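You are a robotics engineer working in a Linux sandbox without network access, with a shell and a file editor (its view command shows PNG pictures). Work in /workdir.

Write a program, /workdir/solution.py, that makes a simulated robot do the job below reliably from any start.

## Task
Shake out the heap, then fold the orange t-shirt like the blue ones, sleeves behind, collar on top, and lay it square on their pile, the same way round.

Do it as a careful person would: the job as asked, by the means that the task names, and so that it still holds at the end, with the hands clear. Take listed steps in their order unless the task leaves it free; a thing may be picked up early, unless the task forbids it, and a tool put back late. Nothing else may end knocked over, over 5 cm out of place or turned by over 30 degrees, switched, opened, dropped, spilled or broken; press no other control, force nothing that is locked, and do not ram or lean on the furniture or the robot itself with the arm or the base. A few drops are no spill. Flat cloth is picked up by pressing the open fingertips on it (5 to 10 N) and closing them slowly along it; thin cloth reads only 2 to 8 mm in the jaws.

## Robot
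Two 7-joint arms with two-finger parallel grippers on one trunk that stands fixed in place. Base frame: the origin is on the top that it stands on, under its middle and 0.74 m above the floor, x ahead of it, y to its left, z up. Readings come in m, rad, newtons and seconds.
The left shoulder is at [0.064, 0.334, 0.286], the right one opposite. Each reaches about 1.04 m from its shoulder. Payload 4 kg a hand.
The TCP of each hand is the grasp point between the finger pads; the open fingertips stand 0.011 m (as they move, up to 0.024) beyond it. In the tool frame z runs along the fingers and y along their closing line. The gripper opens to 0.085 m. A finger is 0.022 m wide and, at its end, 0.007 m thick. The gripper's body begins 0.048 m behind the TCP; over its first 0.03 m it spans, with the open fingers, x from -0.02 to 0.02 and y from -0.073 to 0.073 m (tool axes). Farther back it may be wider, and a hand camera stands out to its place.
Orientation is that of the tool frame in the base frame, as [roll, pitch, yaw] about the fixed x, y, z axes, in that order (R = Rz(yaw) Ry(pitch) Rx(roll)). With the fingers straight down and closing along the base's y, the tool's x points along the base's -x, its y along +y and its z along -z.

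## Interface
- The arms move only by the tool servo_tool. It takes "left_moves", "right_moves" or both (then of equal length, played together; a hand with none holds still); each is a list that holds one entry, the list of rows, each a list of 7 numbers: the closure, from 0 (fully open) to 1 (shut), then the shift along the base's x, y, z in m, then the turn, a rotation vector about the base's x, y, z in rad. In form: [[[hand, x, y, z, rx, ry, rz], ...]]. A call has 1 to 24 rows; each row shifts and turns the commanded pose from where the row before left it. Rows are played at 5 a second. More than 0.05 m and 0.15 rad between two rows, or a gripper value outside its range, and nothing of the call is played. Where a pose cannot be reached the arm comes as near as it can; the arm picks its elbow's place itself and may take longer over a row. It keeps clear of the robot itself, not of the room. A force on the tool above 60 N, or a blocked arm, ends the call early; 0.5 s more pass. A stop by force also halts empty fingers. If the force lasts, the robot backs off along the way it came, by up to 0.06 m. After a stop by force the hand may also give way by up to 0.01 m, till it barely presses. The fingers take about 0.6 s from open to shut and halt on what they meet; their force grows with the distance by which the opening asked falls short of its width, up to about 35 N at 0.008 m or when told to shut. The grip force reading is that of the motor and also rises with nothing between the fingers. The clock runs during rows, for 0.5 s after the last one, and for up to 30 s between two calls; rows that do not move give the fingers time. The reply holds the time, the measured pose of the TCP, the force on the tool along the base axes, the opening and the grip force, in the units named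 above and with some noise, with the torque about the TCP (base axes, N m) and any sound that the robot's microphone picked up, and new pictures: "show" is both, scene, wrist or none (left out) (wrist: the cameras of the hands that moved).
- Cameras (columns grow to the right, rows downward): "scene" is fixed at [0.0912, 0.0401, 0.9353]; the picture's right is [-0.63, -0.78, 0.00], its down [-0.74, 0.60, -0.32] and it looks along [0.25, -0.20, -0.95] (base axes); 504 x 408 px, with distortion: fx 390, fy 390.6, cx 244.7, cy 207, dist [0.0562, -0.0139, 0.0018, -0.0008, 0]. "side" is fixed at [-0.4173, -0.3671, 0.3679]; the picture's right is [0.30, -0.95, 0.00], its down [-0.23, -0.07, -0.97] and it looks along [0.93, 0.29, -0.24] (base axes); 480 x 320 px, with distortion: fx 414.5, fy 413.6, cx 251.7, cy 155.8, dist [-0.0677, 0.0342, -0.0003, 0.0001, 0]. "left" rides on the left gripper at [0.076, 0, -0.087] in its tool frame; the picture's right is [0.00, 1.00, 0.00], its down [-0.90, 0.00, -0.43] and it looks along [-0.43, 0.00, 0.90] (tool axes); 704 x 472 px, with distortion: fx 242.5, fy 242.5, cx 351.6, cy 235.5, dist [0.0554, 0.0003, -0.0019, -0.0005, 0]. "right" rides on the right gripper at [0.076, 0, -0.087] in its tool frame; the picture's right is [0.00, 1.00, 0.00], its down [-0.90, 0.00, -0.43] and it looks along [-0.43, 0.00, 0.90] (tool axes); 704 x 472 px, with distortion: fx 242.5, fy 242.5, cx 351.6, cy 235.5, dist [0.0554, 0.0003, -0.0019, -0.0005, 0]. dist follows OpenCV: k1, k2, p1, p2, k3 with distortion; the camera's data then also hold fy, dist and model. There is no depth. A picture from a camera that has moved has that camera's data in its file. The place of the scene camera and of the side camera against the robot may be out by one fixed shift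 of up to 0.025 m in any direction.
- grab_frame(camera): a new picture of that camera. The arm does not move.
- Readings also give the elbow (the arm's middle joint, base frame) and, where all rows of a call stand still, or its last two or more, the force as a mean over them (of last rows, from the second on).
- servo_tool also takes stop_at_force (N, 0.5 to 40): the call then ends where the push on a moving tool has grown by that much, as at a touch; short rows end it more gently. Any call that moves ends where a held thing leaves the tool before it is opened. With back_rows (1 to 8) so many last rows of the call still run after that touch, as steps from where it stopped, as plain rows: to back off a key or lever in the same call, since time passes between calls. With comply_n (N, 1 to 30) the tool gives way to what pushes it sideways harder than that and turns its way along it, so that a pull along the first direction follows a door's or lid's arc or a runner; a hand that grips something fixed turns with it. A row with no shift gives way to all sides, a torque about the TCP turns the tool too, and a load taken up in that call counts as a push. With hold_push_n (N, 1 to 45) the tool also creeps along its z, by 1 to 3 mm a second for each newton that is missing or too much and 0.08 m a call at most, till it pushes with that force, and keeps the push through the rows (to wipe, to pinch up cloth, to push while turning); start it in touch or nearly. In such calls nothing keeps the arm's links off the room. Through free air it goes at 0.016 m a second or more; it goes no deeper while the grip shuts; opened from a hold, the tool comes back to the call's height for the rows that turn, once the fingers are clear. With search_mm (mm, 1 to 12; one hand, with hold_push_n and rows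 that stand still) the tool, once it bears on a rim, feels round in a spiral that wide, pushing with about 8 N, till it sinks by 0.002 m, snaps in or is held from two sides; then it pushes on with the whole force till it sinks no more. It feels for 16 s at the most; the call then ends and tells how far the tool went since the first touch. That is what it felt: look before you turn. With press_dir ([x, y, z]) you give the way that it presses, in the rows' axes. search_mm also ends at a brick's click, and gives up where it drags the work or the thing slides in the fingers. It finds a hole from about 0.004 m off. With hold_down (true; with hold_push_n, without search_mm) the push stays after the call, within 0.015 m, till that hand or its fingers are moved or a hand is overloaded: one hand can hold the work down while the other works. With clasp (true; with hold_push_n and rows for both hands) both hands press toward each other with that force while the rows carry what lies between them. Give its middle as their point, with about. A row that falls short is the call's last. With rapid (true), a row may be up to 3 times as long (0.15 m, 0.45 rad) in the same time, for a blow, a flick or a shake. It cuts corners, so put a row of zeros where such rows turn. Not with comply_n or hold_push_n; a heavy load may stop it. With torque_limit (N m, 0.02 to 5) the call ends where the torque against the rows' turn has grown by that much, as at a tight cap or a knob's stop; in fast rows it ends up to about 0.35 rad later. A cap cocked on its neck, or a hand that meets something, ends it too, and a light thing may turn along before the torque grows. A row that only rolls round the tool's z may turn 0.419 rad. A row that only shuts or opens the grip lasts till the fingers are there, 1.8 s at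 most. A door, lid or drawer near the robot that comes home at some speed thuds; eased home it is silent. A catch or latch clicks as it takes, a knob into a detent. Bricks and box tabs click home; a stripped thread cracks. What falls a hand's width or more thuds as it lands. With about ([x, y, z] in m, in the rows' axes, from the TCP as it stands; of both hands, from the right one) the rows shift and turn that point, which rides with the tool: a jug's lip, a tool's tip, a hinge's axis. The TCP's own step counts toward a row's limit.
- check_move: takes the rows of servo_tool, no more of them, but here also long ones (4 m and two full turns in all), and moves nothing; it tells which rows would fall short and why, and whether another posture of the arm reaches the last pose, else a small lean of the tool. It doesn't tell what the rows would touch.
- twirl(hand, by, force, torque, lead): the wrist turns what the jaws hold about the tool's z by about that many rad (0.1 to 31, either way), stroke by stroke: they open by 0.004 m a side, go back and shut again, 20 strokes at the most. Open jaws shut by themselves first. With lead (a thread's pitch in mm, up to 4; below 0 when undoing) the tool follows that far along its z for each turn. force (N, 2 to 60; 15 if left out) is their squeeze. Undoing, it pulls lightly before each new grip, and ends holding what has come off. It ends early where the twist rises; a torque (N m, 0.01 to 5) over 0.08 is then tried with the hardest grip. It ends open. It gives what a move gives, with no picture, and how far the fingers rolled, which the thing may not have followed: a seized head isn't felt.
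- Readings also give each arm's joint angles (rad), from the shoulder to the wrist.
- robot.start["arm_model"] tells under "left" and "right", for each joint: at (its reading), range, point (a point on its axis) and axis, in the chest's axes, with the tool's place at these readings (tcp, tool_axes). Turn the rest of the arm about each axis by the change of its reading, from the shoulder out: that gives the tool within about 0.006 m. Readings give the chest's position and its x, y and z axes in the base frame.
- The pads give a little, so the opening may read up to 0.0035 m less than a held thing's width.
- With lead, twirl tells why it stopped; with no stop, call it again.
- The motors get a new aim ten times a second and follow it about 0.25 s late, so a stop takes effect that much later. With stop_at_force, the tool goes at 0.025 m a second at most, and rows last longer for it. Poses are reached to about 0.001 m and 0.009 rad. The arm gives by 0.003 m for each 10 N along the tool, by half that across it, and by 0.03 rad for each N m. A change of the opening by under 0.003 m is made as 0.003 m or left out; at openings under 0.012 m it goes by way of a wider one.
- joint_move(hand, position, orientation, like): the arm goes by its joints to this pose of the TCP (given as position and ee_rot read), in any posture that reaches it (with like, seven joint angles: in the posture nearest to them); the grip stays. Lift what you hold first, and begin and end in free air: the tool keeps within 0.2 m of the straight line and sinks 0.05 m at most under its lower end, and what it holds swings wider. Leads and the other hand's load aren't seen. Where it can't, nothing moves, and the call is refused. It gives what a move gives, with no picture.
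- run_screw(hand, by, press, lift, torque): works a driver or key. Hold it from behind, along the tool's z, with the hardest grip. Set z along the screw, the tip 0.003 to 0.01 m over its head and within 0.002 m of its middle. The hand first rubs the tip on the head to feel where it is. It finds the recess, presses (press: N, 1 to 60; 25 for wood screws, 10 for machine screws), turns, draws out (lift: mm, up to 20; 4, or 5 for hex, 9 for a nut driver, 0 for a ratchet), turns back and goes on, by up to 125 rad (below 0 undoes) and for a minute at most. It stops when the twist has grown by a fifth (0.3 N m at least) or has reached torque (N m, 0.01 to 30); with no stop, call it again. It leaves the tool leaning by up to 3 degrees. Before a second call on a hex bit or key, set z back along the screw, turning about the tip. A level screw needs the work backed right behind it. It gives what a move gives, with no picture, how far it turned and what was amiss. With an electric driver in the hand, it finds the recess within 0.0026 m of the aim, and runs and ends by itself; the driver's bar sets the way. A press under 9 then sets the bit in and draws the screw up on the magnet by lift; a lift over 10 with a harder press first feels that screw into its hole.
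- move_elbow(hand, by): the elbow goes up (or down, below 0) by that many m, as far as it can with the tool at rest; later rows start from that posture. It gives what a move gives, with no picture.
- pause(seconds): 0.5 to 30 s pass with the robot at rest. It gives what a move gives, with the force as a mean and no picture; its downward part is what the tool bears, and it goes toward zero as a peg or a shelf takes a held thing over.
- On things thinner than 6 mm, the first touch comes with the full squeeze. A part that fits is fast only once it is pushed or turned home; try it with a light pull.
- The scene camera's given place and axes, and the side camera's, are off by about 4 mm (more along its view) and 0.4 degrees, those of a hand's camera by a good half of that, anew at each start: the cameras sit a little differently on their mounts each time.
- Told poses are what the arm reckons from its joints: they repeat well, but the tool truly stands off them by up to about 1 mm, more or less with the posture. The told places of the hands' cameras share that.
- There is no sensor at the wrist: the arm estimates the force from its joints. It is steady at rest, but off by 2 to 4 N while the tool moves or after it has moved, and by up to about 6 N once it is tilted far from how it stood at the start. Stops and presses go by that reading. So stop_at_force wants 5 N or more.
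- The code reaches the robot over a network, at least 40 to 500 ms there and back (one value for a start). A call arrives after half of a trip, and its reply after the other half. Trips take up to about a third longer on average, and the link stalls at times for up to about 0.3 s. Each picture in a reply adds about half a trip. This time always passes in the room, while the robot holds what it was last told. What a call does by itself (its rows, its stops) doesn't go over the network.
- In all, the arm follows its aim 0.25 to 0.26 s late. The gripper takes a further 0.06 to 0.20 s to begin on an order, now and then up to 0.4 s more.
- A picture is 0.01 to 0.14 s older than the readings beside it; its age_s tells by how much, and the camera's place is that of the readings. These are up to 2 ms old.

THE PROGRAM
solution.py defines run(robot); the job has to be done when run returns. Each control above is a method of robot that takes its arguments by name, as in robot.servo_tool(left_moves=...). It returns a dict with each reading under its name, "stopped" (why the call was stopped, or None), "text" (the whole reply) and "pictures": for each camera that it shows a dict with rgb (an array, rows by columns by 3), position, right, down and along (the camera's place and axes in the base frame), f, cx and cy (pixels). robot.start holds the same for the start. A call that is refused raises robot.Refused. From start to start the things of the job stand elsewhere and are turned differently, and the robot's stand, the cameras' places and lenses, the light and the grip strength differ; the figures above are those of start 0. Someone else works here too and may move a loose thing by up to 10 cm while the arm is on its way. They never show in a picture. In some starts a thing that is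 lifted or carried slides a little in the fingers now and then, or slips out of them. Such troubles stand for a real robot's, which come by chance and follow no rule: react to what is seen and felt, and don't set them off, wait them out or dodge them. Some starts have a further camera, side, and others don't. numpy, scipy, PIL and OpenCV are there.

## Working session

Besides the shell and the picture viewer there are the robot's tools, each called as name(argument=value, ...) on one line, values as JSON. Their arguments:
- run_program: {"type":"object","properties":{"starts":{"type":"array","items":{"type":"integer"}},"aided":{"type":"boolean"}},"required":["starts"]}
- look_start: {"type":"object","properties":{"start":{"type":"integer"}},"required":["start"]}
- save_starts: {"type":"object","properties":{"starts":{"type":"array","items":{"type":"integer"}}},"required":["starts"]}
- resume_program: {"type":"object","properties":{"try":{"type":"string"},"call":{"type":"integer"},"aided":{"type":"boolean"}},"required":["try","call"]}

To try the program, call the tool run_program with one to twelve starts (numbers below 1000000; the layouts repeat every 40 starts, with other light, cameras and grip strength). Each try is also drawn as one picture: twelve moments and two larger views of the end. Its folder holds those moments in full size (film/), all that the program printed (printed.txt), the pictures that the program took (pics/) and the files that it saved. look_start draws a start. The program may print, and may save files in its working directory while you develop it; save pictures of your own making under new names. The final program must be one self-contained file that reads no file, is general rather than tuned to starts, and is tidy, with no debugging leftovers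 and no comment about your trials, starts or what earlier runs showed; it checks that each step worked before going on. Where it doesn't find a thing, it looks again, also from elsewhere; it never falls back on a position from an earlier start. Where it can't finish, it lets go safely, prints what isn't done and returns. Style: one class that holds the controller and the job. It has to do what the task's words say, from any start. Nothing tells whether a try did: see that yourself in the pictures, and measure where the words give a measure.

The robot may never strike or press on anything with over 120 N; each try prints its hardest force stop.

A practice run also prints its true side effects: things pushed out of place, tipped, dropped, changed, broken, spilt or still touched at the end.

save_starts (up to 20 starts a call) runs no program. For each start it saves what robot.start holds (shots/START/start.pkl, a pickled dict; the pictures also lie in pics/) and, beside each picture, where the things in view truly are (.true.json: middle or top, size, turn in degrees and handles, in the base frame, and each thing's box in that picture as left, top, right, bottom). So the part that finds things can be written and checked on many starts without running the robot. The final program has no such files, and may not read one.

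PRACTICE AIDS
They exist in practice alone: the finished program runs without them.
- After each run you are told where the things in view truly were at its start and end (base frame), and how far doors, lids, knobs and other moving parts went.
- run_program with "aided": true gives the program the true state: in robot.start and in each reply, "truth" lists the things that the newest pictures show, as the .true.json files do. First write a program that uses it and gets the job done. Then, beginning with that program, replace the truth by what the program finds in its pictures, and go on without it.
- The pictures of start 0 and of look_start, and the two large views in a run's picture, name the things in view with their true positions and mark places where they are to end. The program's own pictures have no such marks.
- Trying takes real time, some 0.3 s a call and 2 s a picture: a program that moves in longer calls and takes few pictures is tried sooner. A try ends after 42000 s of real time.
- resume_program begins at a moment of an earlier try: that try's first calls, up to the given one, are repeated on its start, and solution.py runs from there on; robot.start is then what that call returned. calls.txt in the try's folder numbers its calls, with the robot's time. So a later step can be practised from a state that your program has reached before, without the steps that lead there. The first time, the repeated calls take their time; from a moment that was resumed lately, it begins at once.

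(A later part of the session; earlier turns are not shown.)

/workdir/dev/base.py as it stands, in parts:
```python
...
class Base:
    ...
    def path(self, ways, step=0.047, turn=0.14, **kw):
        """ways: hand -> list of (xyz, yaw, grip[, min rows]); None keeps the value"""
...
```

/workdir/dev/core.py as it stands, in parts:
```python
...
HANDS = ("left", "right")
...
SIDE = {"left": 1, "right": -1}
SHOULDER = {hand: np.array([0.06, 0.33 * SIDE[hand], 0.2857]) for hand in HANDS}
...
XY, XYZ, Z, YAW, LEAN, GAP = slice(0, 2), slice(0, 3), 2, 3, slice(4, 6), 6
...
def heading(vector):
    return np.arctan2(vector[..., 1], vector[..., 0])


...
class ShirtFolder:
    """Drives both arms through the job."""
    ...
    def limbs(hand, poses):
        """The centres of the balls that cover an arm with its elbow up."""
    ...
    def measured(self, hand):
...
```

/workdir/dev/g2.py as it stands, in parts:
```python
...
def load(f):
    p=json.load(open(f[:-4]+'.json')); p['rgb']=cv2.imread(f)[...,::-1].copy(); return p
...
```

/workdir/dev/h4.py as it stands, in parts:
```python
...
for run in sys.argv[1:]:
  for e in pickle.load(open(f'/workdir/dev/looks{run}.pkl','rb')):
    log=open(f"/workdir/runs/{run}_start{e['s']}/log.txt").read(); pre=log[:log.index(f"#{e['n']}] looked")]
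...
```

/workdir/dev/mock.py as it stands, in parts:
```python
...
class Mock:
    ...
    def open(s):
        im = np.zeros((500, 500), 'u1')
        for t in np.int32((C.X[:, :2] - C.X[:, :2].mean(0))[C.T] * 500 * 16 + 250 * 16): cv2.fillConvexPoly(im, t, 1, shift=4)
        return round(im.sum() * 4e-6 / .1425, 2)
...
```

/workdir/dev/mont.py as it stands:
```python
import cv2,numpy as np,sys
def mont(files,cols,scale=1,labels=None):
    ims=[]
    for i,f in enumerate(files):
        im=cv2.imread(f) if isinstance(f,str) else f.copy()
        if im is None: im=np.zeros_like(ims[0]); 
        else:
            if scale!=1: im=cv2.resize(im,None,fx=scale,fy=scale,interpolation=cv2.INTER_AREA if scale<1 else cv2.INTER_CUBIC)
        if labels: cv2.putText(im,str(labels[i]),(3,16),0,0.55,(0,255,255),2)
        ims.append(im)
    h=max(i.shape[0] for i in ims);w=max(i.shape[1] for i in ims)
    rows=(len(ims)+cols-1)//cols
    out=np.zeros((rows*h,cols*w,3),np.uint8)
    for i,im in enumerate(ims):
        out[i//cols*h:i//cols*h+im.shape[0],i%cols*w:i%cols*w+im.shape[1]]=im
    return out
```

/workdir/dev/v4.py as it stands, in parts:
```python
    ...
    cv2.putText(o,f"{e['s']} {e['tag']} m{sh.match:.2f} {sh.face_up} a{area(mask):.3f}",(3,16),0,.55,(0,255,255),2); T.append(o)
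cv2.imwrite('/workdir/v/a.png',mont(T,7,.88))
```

```bash
cd /workdir; ls runs/008_start512 runs/008_start512/film runs/008_start512/pics | head -90; python3 - <<'E'
import sys; sys.path.insert(0,'/workdir/dev')
import cv2,glob
from mont import mont
fs=sorted(glob.glob('/workdir/runs/008_start512/m*.png'))[-10:]
T=[]
for f in fs:
    im=cv2.imread(f); im=cv2.resize(im,(480,int(480*im.shape[0]/im.shape[1]))); im=cv2.copyMakeBorder(im,0,max(0,480-im.shape[0]),0,0,0)[:480]
    cv2.putText(im,f.split('/')[-1],(3,20),0,.7,(0,255,255),2); T.append(im)
cv2.imwrite('/workdir/v/a.png',mont(T,4,1))
E
```

```text
runs/008_start512:
calls.txt
film
film.png
hist.pkl
log.txt
m01_heap.png
m02_rope.png
m03_shang.png
m04_diam.png
m05_shang.png
m06_sleeves.png
m07_shang.png
m08_flat.png
m09_pl.png
m10_pr.png
m11_sside.png
m12_side.png
m13_pr.png
m14_pl.png
m15_sside.png
m16_side.png
m17_pl.png
m18_pr.png
m19_slift.png
m20_sover.png
m21_smid.png
m22_sdown.png
m23_end.png
pics
printed.txt
solution.py

runs/008_start512/film:
00_0s.png
01_14s.png
02_33s.png
03_44s.png
04_58s.png
05_69s.png
06_90s.png
07_105s.png
08_117s.png
09_136s.png
10_164s.png
11_176s.png

runs/008_start512/pics:
000_left.json
000_left.png
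000_right.json
000_right.png
000_scene.json
000_scene.png
000_side.json
000_side.png
007_right.json
007_right.png
017_left.json
017_left.png
023_side.json
023_side.png
030_right.json
030_right.png
037_side.json
037_side.png
044_right.json
044_right.png
051_side.json
051_side.png
057_right.json
057_right.png
061_left.json
061_left.png
062_right.json
062_right.png
065_side.json
065_side.png
070_right.json
070_right.png
075_right.json
075_right.png
076_left.json
076_left.png
078_side.json
078_side.png
083_right.json
083_right.png
088_left.json
088_left.png
```

View /workdir/v/a.png

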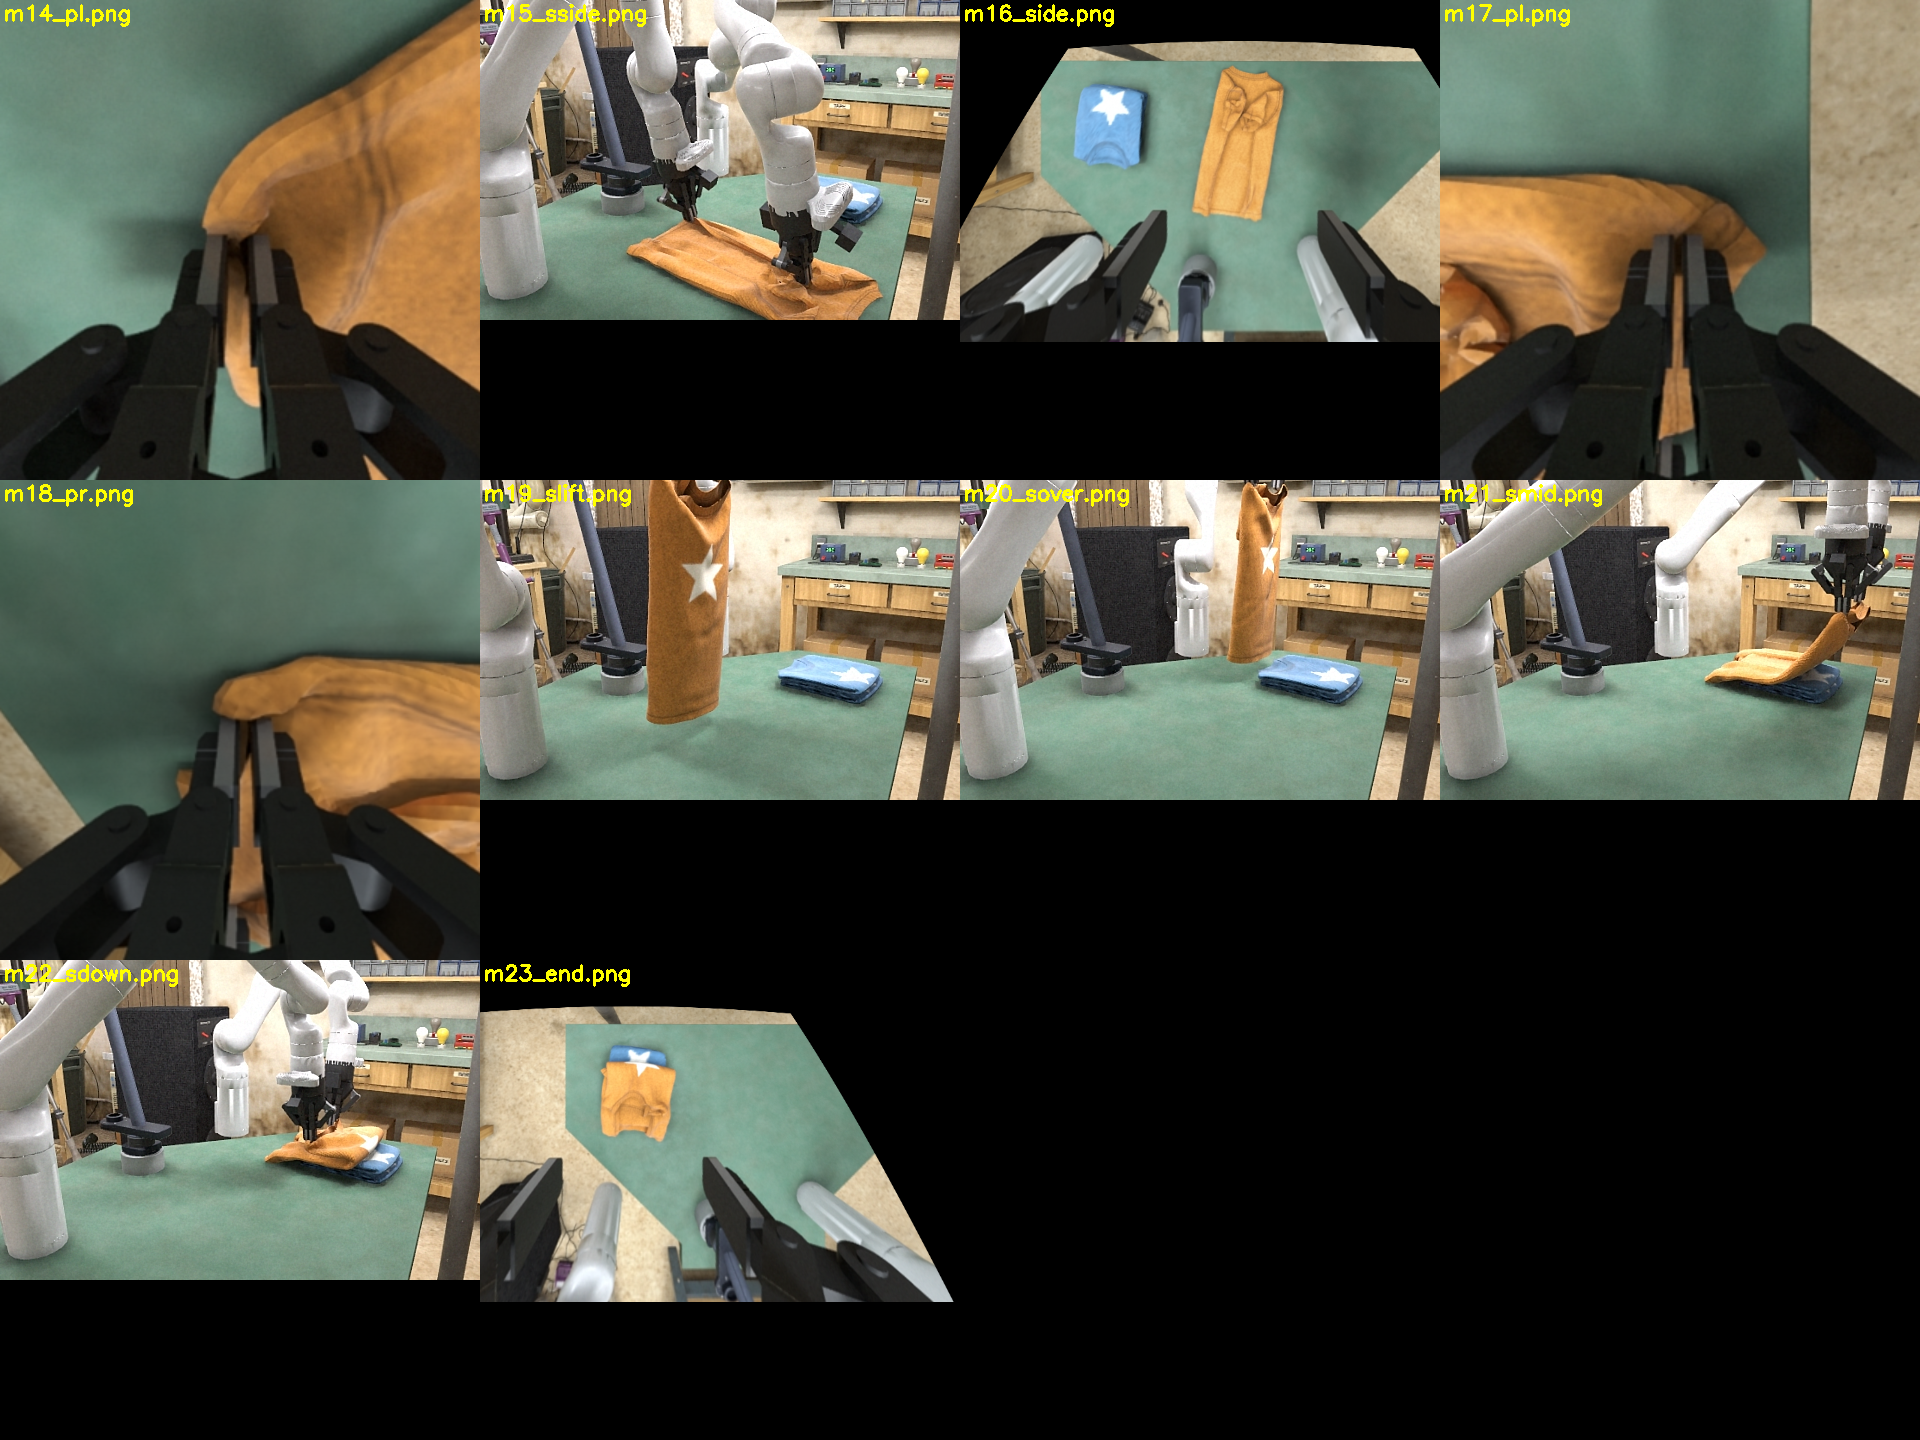

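View /workdir/runs/008_start512/film.png

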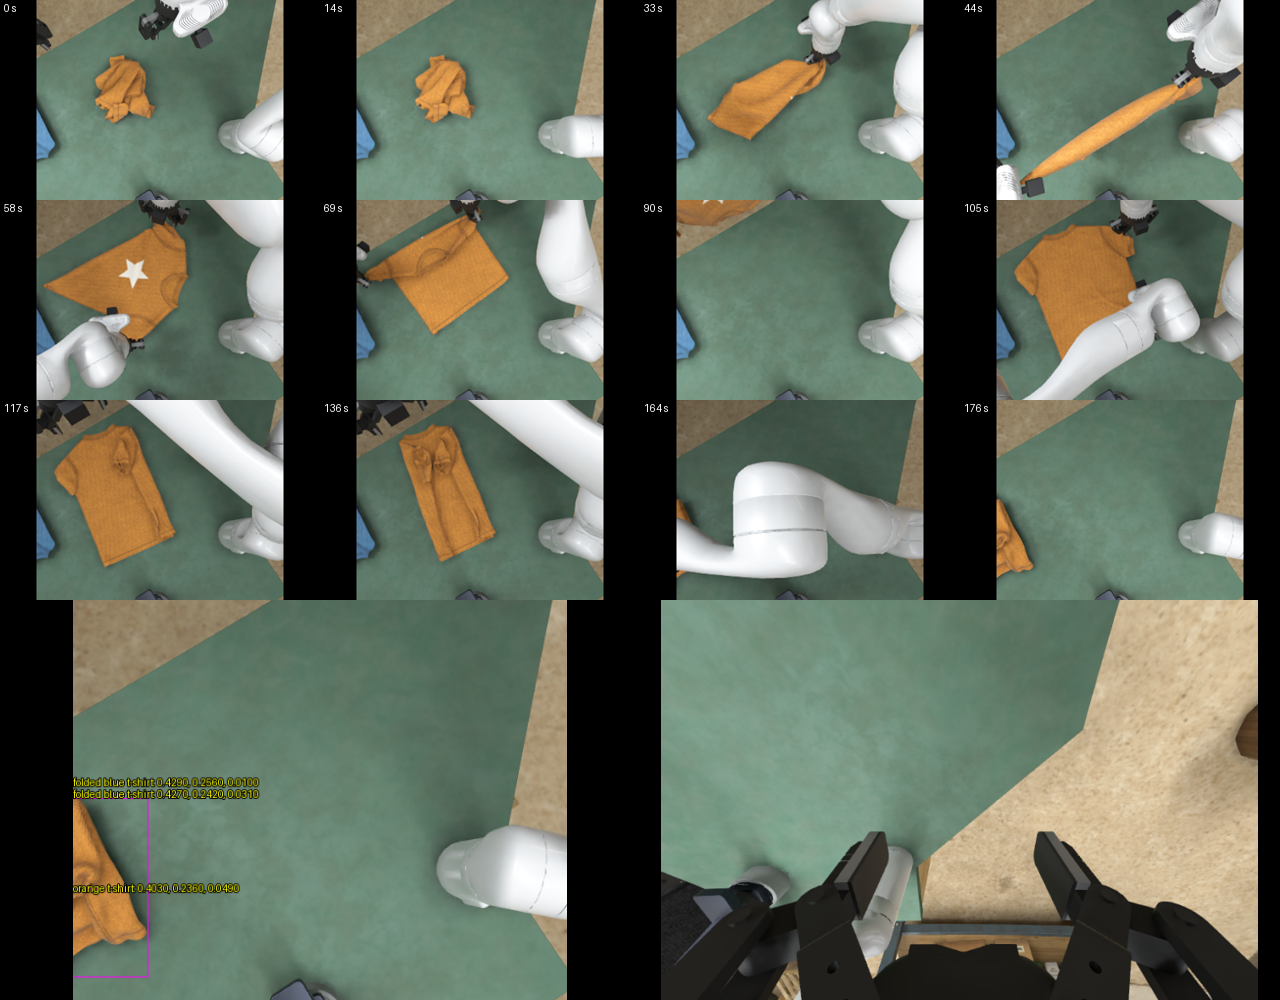

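```bash
cd /workdir; cp -r dev/p dev/p009; cp dev/dbg.py dev/dbg009.py; cat dev/kin.py; cat dev/h2.py
```

```text
import numpy as np, pickle
from scipy.spatial.transform import Rotation as Rot
M = pickle.load(open('/workdir/shots/0/start.pkl', 'rb'))['arm_model']
CH = np.array([0, 0, .2857])
def rod(a, t):
    K = np.array([[0, -a[2], a[1]], [a[2], 0, -a[0]], [-a[1], a[0], 0]]); return np.eye(3) + np.sin(t) * K + (1 - np.cos(t)) * K @ K
class Arm:
    def __init__(s, h):
        m = M[h]; s.at = np.array(m['at']); s.lim = np.array(m['range']); s.P = np.array(m['point']) + CH; s.A = np.array(m['axis']); s.A /= np.linalg.norm(s.A, axis=1)[:, None]
        s.tcp = np.array(m['tcp']) + CH; s.R0 = Rot.from_matrix(np.array(m['tool_axes']).T).as_matrix(); s.q = s.at.copy()
    def fk(s, q):
        R = np.eye(3); t = np.zeros(3); P = []; A = []
        for i in range(7):
            p = R @ s.P[i] + t; a = R @ s.A[i]; P.append(p); A.append(a)
            r = rod(a, q[i] - s.at[i]); R = r @ R; t = r @ (t - p) + p
        return R @ s.tcp + t, R @ s.R0, np.array(P), np.array(A)
    def ik(s, p, R, n=8, W=np.ones(7)):
        q = s.q.copy()
        for it in range(n):
            x, Rx, P, A = s.fk(q)
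            e = np.r_[p - x, .3 * Rot.from_matrix(R @ Rx.T).as_rotvec()]
            if np.abs(e).max() < 2e-4: break
            J = np.r_[np.cross(A, x - P).T, .3 * A.T] * W; dq = np.zeros(7); free = np.ones(7, bool)
            for k in range(3):
                Jf = J * free; d = W * (Jf.T @ np.linalg.solve(Jf @ Jf.T + 2e-4 * np.eye(6), e))
                bad = free & (((q >= s.lim[:, 1] - 1e-6) & (d > 0)) | ((q <= s.lim[:, 0] + 1e-6) & (d < 0)))
                if not bad.any(): break
                free &= ~bad
            q = np.clip(q + d / max(1, np.abs(d).max() / .25), *s.lim.T)
        s.q = q; return s.fk(q)
if __name__ == '__main__':
    np.set_printoptions(precision=2, suppress=True, linewidth=200)
    H = pickle.load(open('/workdir/runs/005_start32/hist.pkl', 'rb'))
    for h in ('left', 'right'):
        a = Arm(h); a.q = np.array(H[0][2][h + '_joint angles']); p, R = a.fk(a.q)[:2]
        for rows, kw, r in H[1:]:
            for row in rows.get(h, []):
                for k in range(2):
                    p = p + np.array(row[1:4]) / 2; R = Rot.from_rotvec(np.array(row[4:]) / 2).as_matrix() @ R; a.ik(p, R)
            if h in rows and len(rows[h]) > 6: print(h, a.q, np.array(r[h + '_joint angles']), np.array(r[h + '_position']) - p)
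import pickle,sys,re,glob,numpy as np
sys.path.insert(0,'/workdir/dev'); from core import *
F=ShirtFolder.__new__(ShirtFolder)
for d in sorted(glob.glob(f'/workdir/runs/{sys.argv[1]}_start*')):
    H=pickle.load(open(d+'/hist.pkl','rb'))
    for i,(k,kw,r) in enumerate(H):
        t=r.get('text','')
        m=re.search(r"(left|right) hand out of reach.*?\((row.*?(meet|7 at).*)\)",t) or re.search(r"stopped in row \d+ \((left|right) hand\): (the force on the tool passed.{20}|the arm was blocked)",t)
        if m:
            F.reading=r; p={h:F.measured(h) for h in HANDS}; h=m[1]
            b=F.limbs(h,p[h]); g=cdist(b,STAND[:,:3])-ARM_RADII[:,None]-STAND[:,3]; a=np.unravel_index(g.argmin(),g.shape)
            o=F.limbs(OTHER[h],p[OTHER[h]]); g2=cdist(b,o)-ARM_RADII[:,None]-ARM_RADII; a2=np.unravel_index(g2.argmin(),g2.shape)
            print(d.split('start')[1],i+1,h,m[2][:70],p[h][:6].round(2),'\n     q',r[h+'_joint angles'],'elb',r[h+'_elbow'],b[-5].round(2),'stand gap',g.min().round(3),a[0],STAND[a[1]].round(2),'other',g2.min().round(3),a2[0],a2[1],p[OTHER[h]][:6].round(2))
```

```bash
cd /workdir; python3 - <<'E'
import sys,pickle; sys.path.insert(0,'dev')
from core import *
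F=ShirtFolder.__new__(ShirtFolder)
for s in range(40):
    F.reading=pickle.load(open(f'shots/{s}/start.pkl','rb')); t=f'{s:2d}'
    for h in HANDS:
        p=F.measured(h); b=F.limbs(h,p); arm=heading(b[7]-SHOULDER[h])
        t+=f"  {p[:4].round(2)} q {np.round(F.reading[h+'_joint angles'],1)} l7 {SIDE[h]*(arm-p[YAW]):.1f} e{norm(b[-5]-F.reading[h+'_elbow']):.2f}"
    if s%2==0 or s>30: print(t)
E
```

```text
 0  [ 0.46 -0.05  0.37 -3.14] q [0.8 0.6 0.  0.8 0.  1.7 2.4] l7 2.4 e0.01  [ 0.42 -0.46  0.28 -3.14] q [ 0.5  0.3  1.1  1.7 -0.3  1.3 -2.4] l7 -2.8 e0.10
 2  [ 0.48  0.26  0.27 -3.14] q [-0.4  0.4 -0.8  1.6  0.3  1.2  2.7] l7 3.0 e0.09  [ 0.44 -0.13  0.31  3.15] q [ 0.   0.4 -0.7  1.5  0.2  1.4  2.4] l7 2.7 e0.08
 4  [ 0.45 -0.07  0.37 -3.14] q [ 0.8  0.6  0.   0.8 -0.   1.7  2.4] l7 2.4 e0.01  [ 0.42 -0.49  0.3  -3.14] q [ 0.2  0.3  0.8  1.6 -0.2  1.3 -2.5] l7 -2.7 e0.06
 6  [ 0.45 -0.07  0.37 -3.14] q [ 0.8  0.6  0.   0.8 -0.   1.7  2.4] l7 2.4 e0.01  [ 0.41 -0.47  0.34 -3.14] q [ 0.5  0.2  1.1  1.6 -0.2  1.4 -2.5] l7 -2.8 e0.07
 8  [ 0.45 -0.09  0.28 -3.14] q [ 0.8  0.7  0.   1.  -0.   1.5  2.3] l7 2.3 e0.00  [ 0.42 -0.54  0.3  -3.14] q [-0.1  0.3  0.6  1.6 -0.2  1.3 -2.4] l7 -2.6 e0.05
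10  [ 0.45  0.1   0.3  -3.14] q [ 0.2  0.4 -0.5  1.4  0.2  1.4  2.4] l7 2.6 e0.06  [ 0.48 -0.25  0.32  3.14] q [-0.6  0.6 -1.3  1.4  0.6  1.5  2.4] l7 3.0 e0.18
12  [ 0.46 -0.03  0.37 -3.14] q [ 0.7  0.6 -0.   0.9  0.   1.7  2.4] l7 2.4 e0.01  [ 0.46 -0.49  0.26 -3.14] q [ 0.2  0.4  0.8  1.6 -0.3  1.2 -2.5] l7 -2.8 e0.08
14  [ 0.46 -0.02  0.37 -3.14] q [ 0.7  0.5 -0.1  0.9  0.   1.7  2.4] l7 2.4 e0.01  [ 0.39 -0.44  0.36 -3.14] q [ 0.1  0.1  0.5  1.6 -0.   1.5 -2.8] l7 -2.8 e0.01
16  [ 0.45 -0.08  0.37 -3.14] q [ 0.7  0.7 -0.2  0.7  0.1  1.8  2.3] l7 2.3 e0.02  [ 0.43 -0.45  0.33 -3.14] q [ 0.5  0.3  1.1  1.6 -0.3  1.4 -2.5] l7 -2.8 e0.09
18  [ 0.46 -0.06  0.37 -3.15] q [ 0.8  0.6  0.   0.8 -0.   1.7  2.4] l7 2.4 e0.00  [ 0.37 -0.44  0.35 -3.14] q [-0.   0.   0.3  1.7 -0.   1.4 -2.8] l7 -2.8 e0.00
20  [ 0.46 -0.05  0.37 -3.14] q [ 0.8  0.6 -0.   0.8  0.   1.7  2.4] l7 2.4 e0.01  [ 0.37 -0.55  0.35 -3.14] q [-0.3  0.2  0.4  1.5 -0.1  1.5 -2.4] l7 -2.5 e0.02
22  [ 0.46 -0.05  0.36 -3.14] q [ 0.8  0.6 -0.   0.8  0.   1.7  2.4] l7 2.4 e0.01  [ 0.42 -0.43  0.26 -3.14] q [ 0.5  0.3  1.1  1.8 -0.3  1.2 -2.5] l7 -2.9 e0.09
24  [ 0.45  0.08  0.26 -3.14] q [ 0.3  0.4 -0.5  1.5  0.2  1.2  2.4] l7 2.6 e0.06  [ 0.48 -0.35  0.28 -3.14] q [ 0.7  0.4  1.2  1.6 -0.4  1.3 -2.6] l7 -3.1 e0.13
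26  [ 0.46 -0.06  0.37 -3.14] q [ 0.8  0.6 -0.   0.8  0.   1.7  2.4] l7 2.4 e0.01  [ 0.45 -0.6   0.26 -3.14] q [-0.4  0.4  0.4  1.5 -0.2  1.3 -2.4] l7 -2.5 e0.04
28  [ 0.46 -0.01  0.37 -3.14] q [ 0.7  0.5 -0.   1.   0.   1.7  2.4] l7 2.4 e0.01  [ 0.44 -0.61  0.27 -3.14] q [-0.5  0.4  0.3  1.4 -0.1  1.3 -2.4] l7 -2.5 e0.03
30  [ 0.37  0.08  0.36 -3.14] q [ 0.5  0.2 -0.3  1.4  0.1  1.5  2.4] l7 2.5 e0.02  [ 0.48 -0.26  0.34  3.14] q [-0.6  0.6 -1.4  1.4  0.6  1.6  2.4] l7 3.0 e0.18
31  [ 0.45 -0.09  0.27 -3.15] q [ 0.6  0.7 -0.4  1.   0.3  1.5  2.2] l7 2.3 e0.06  [ 0.37 -0.5   0.34 -3.14] q [-0.1  0.1  0.5  1.7 -0.   1.4 -2.6] l7 -2.6 e0.01
32  [ 0.46  0.01  0.37 -3.14] q [ 0.6  0.5 -0.1  1.   0.   1.6  2.4] l7 2.5 e0.01  [ 0.45 -0.45  0.29 -3.14] q [ 0.3  0.3  0.9  1.6 -0.3  1.3 -2.6] l7 -2.8 e0.08
33  [ 0.44  0.13  0.26 -3.14] q [ 0.   0.4 -0.7  1.6  0.3  1.2  2.4] l7 2.7 e0.08  [ 0.47 -0.28  0.34  3.14] q [-0.7  0.6 -1.4  1.5  0.6  1.6  2.4] l7 3.0 e0.19
34  [0.43 0.33 0.29 3.15] q [-1.   0.5 -1.4  1.7  0.5  1.4  2.6] l7 -3.1 e0.18  [ 0.38 -0.02  0.28  3.14] q [ 0.7  0.3 -0.1  1.5  0.   1.3  2.3] l7 2.4 e0.01
35  [ 0.46 -0.03  0.37 -3.14] q [ 0.7  0.6  0.   0.9 -0.   1.7  2.4] l7 2.4 e0.01  [ 0.35 -0.52  0.37 -3.14] q [-0.2  0.1  0.4  1.6 -0.   1.5 -2.5] l7 -2.6 e0.00
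36  [ 0.46 -0.05  0.37 -3.14] q [ 0.8  0.6 -0.   0.8  0.   1.7  2.4] l7 2.4 e0.01  [ 0.41 -0.63  0.31 -3.14] q [-0.5  0.4  0.4  1.4 -0.1  1.4 -2.3] l7 -2.4 e0.03
37  [ 0.37 -0.07  0.34 -3.14] q [ 0.9  0.5  0.   1.1 -0.   1.5  2.2] l7 2.2 e0.00  [ 0.38 -0.5   0.35 -3.14] q [ 0.1  0.1  0.6  1.6 -0.1  1.4 -2.6] l7 -2.7 e0.02
38  [ 0.54 -0.09  0.27 -3.14] q [ 0.7  0.9  0.1  0.6 -0.   1.6  2.4] l7 2.4 e0.00  [ 0.42 -0.48  0.34 -3.14] q [ 0.3  0.2  0.9  1.6 -0.2  1.4 -2.5] l7 -2.8 e0.07
39  [ 0.46 -0.01  0.37 -3.14] q [ 0.6  0.5 -0.2  1.   0.1  1.7  2.4] l7 2.4 e0.03  [ 0.43 -0.4   0.33 -3.14] q [ 0.9  0.4  1.5  1.6 -0.4  1.5 -2.5] l7 -3.0 e0.14
```

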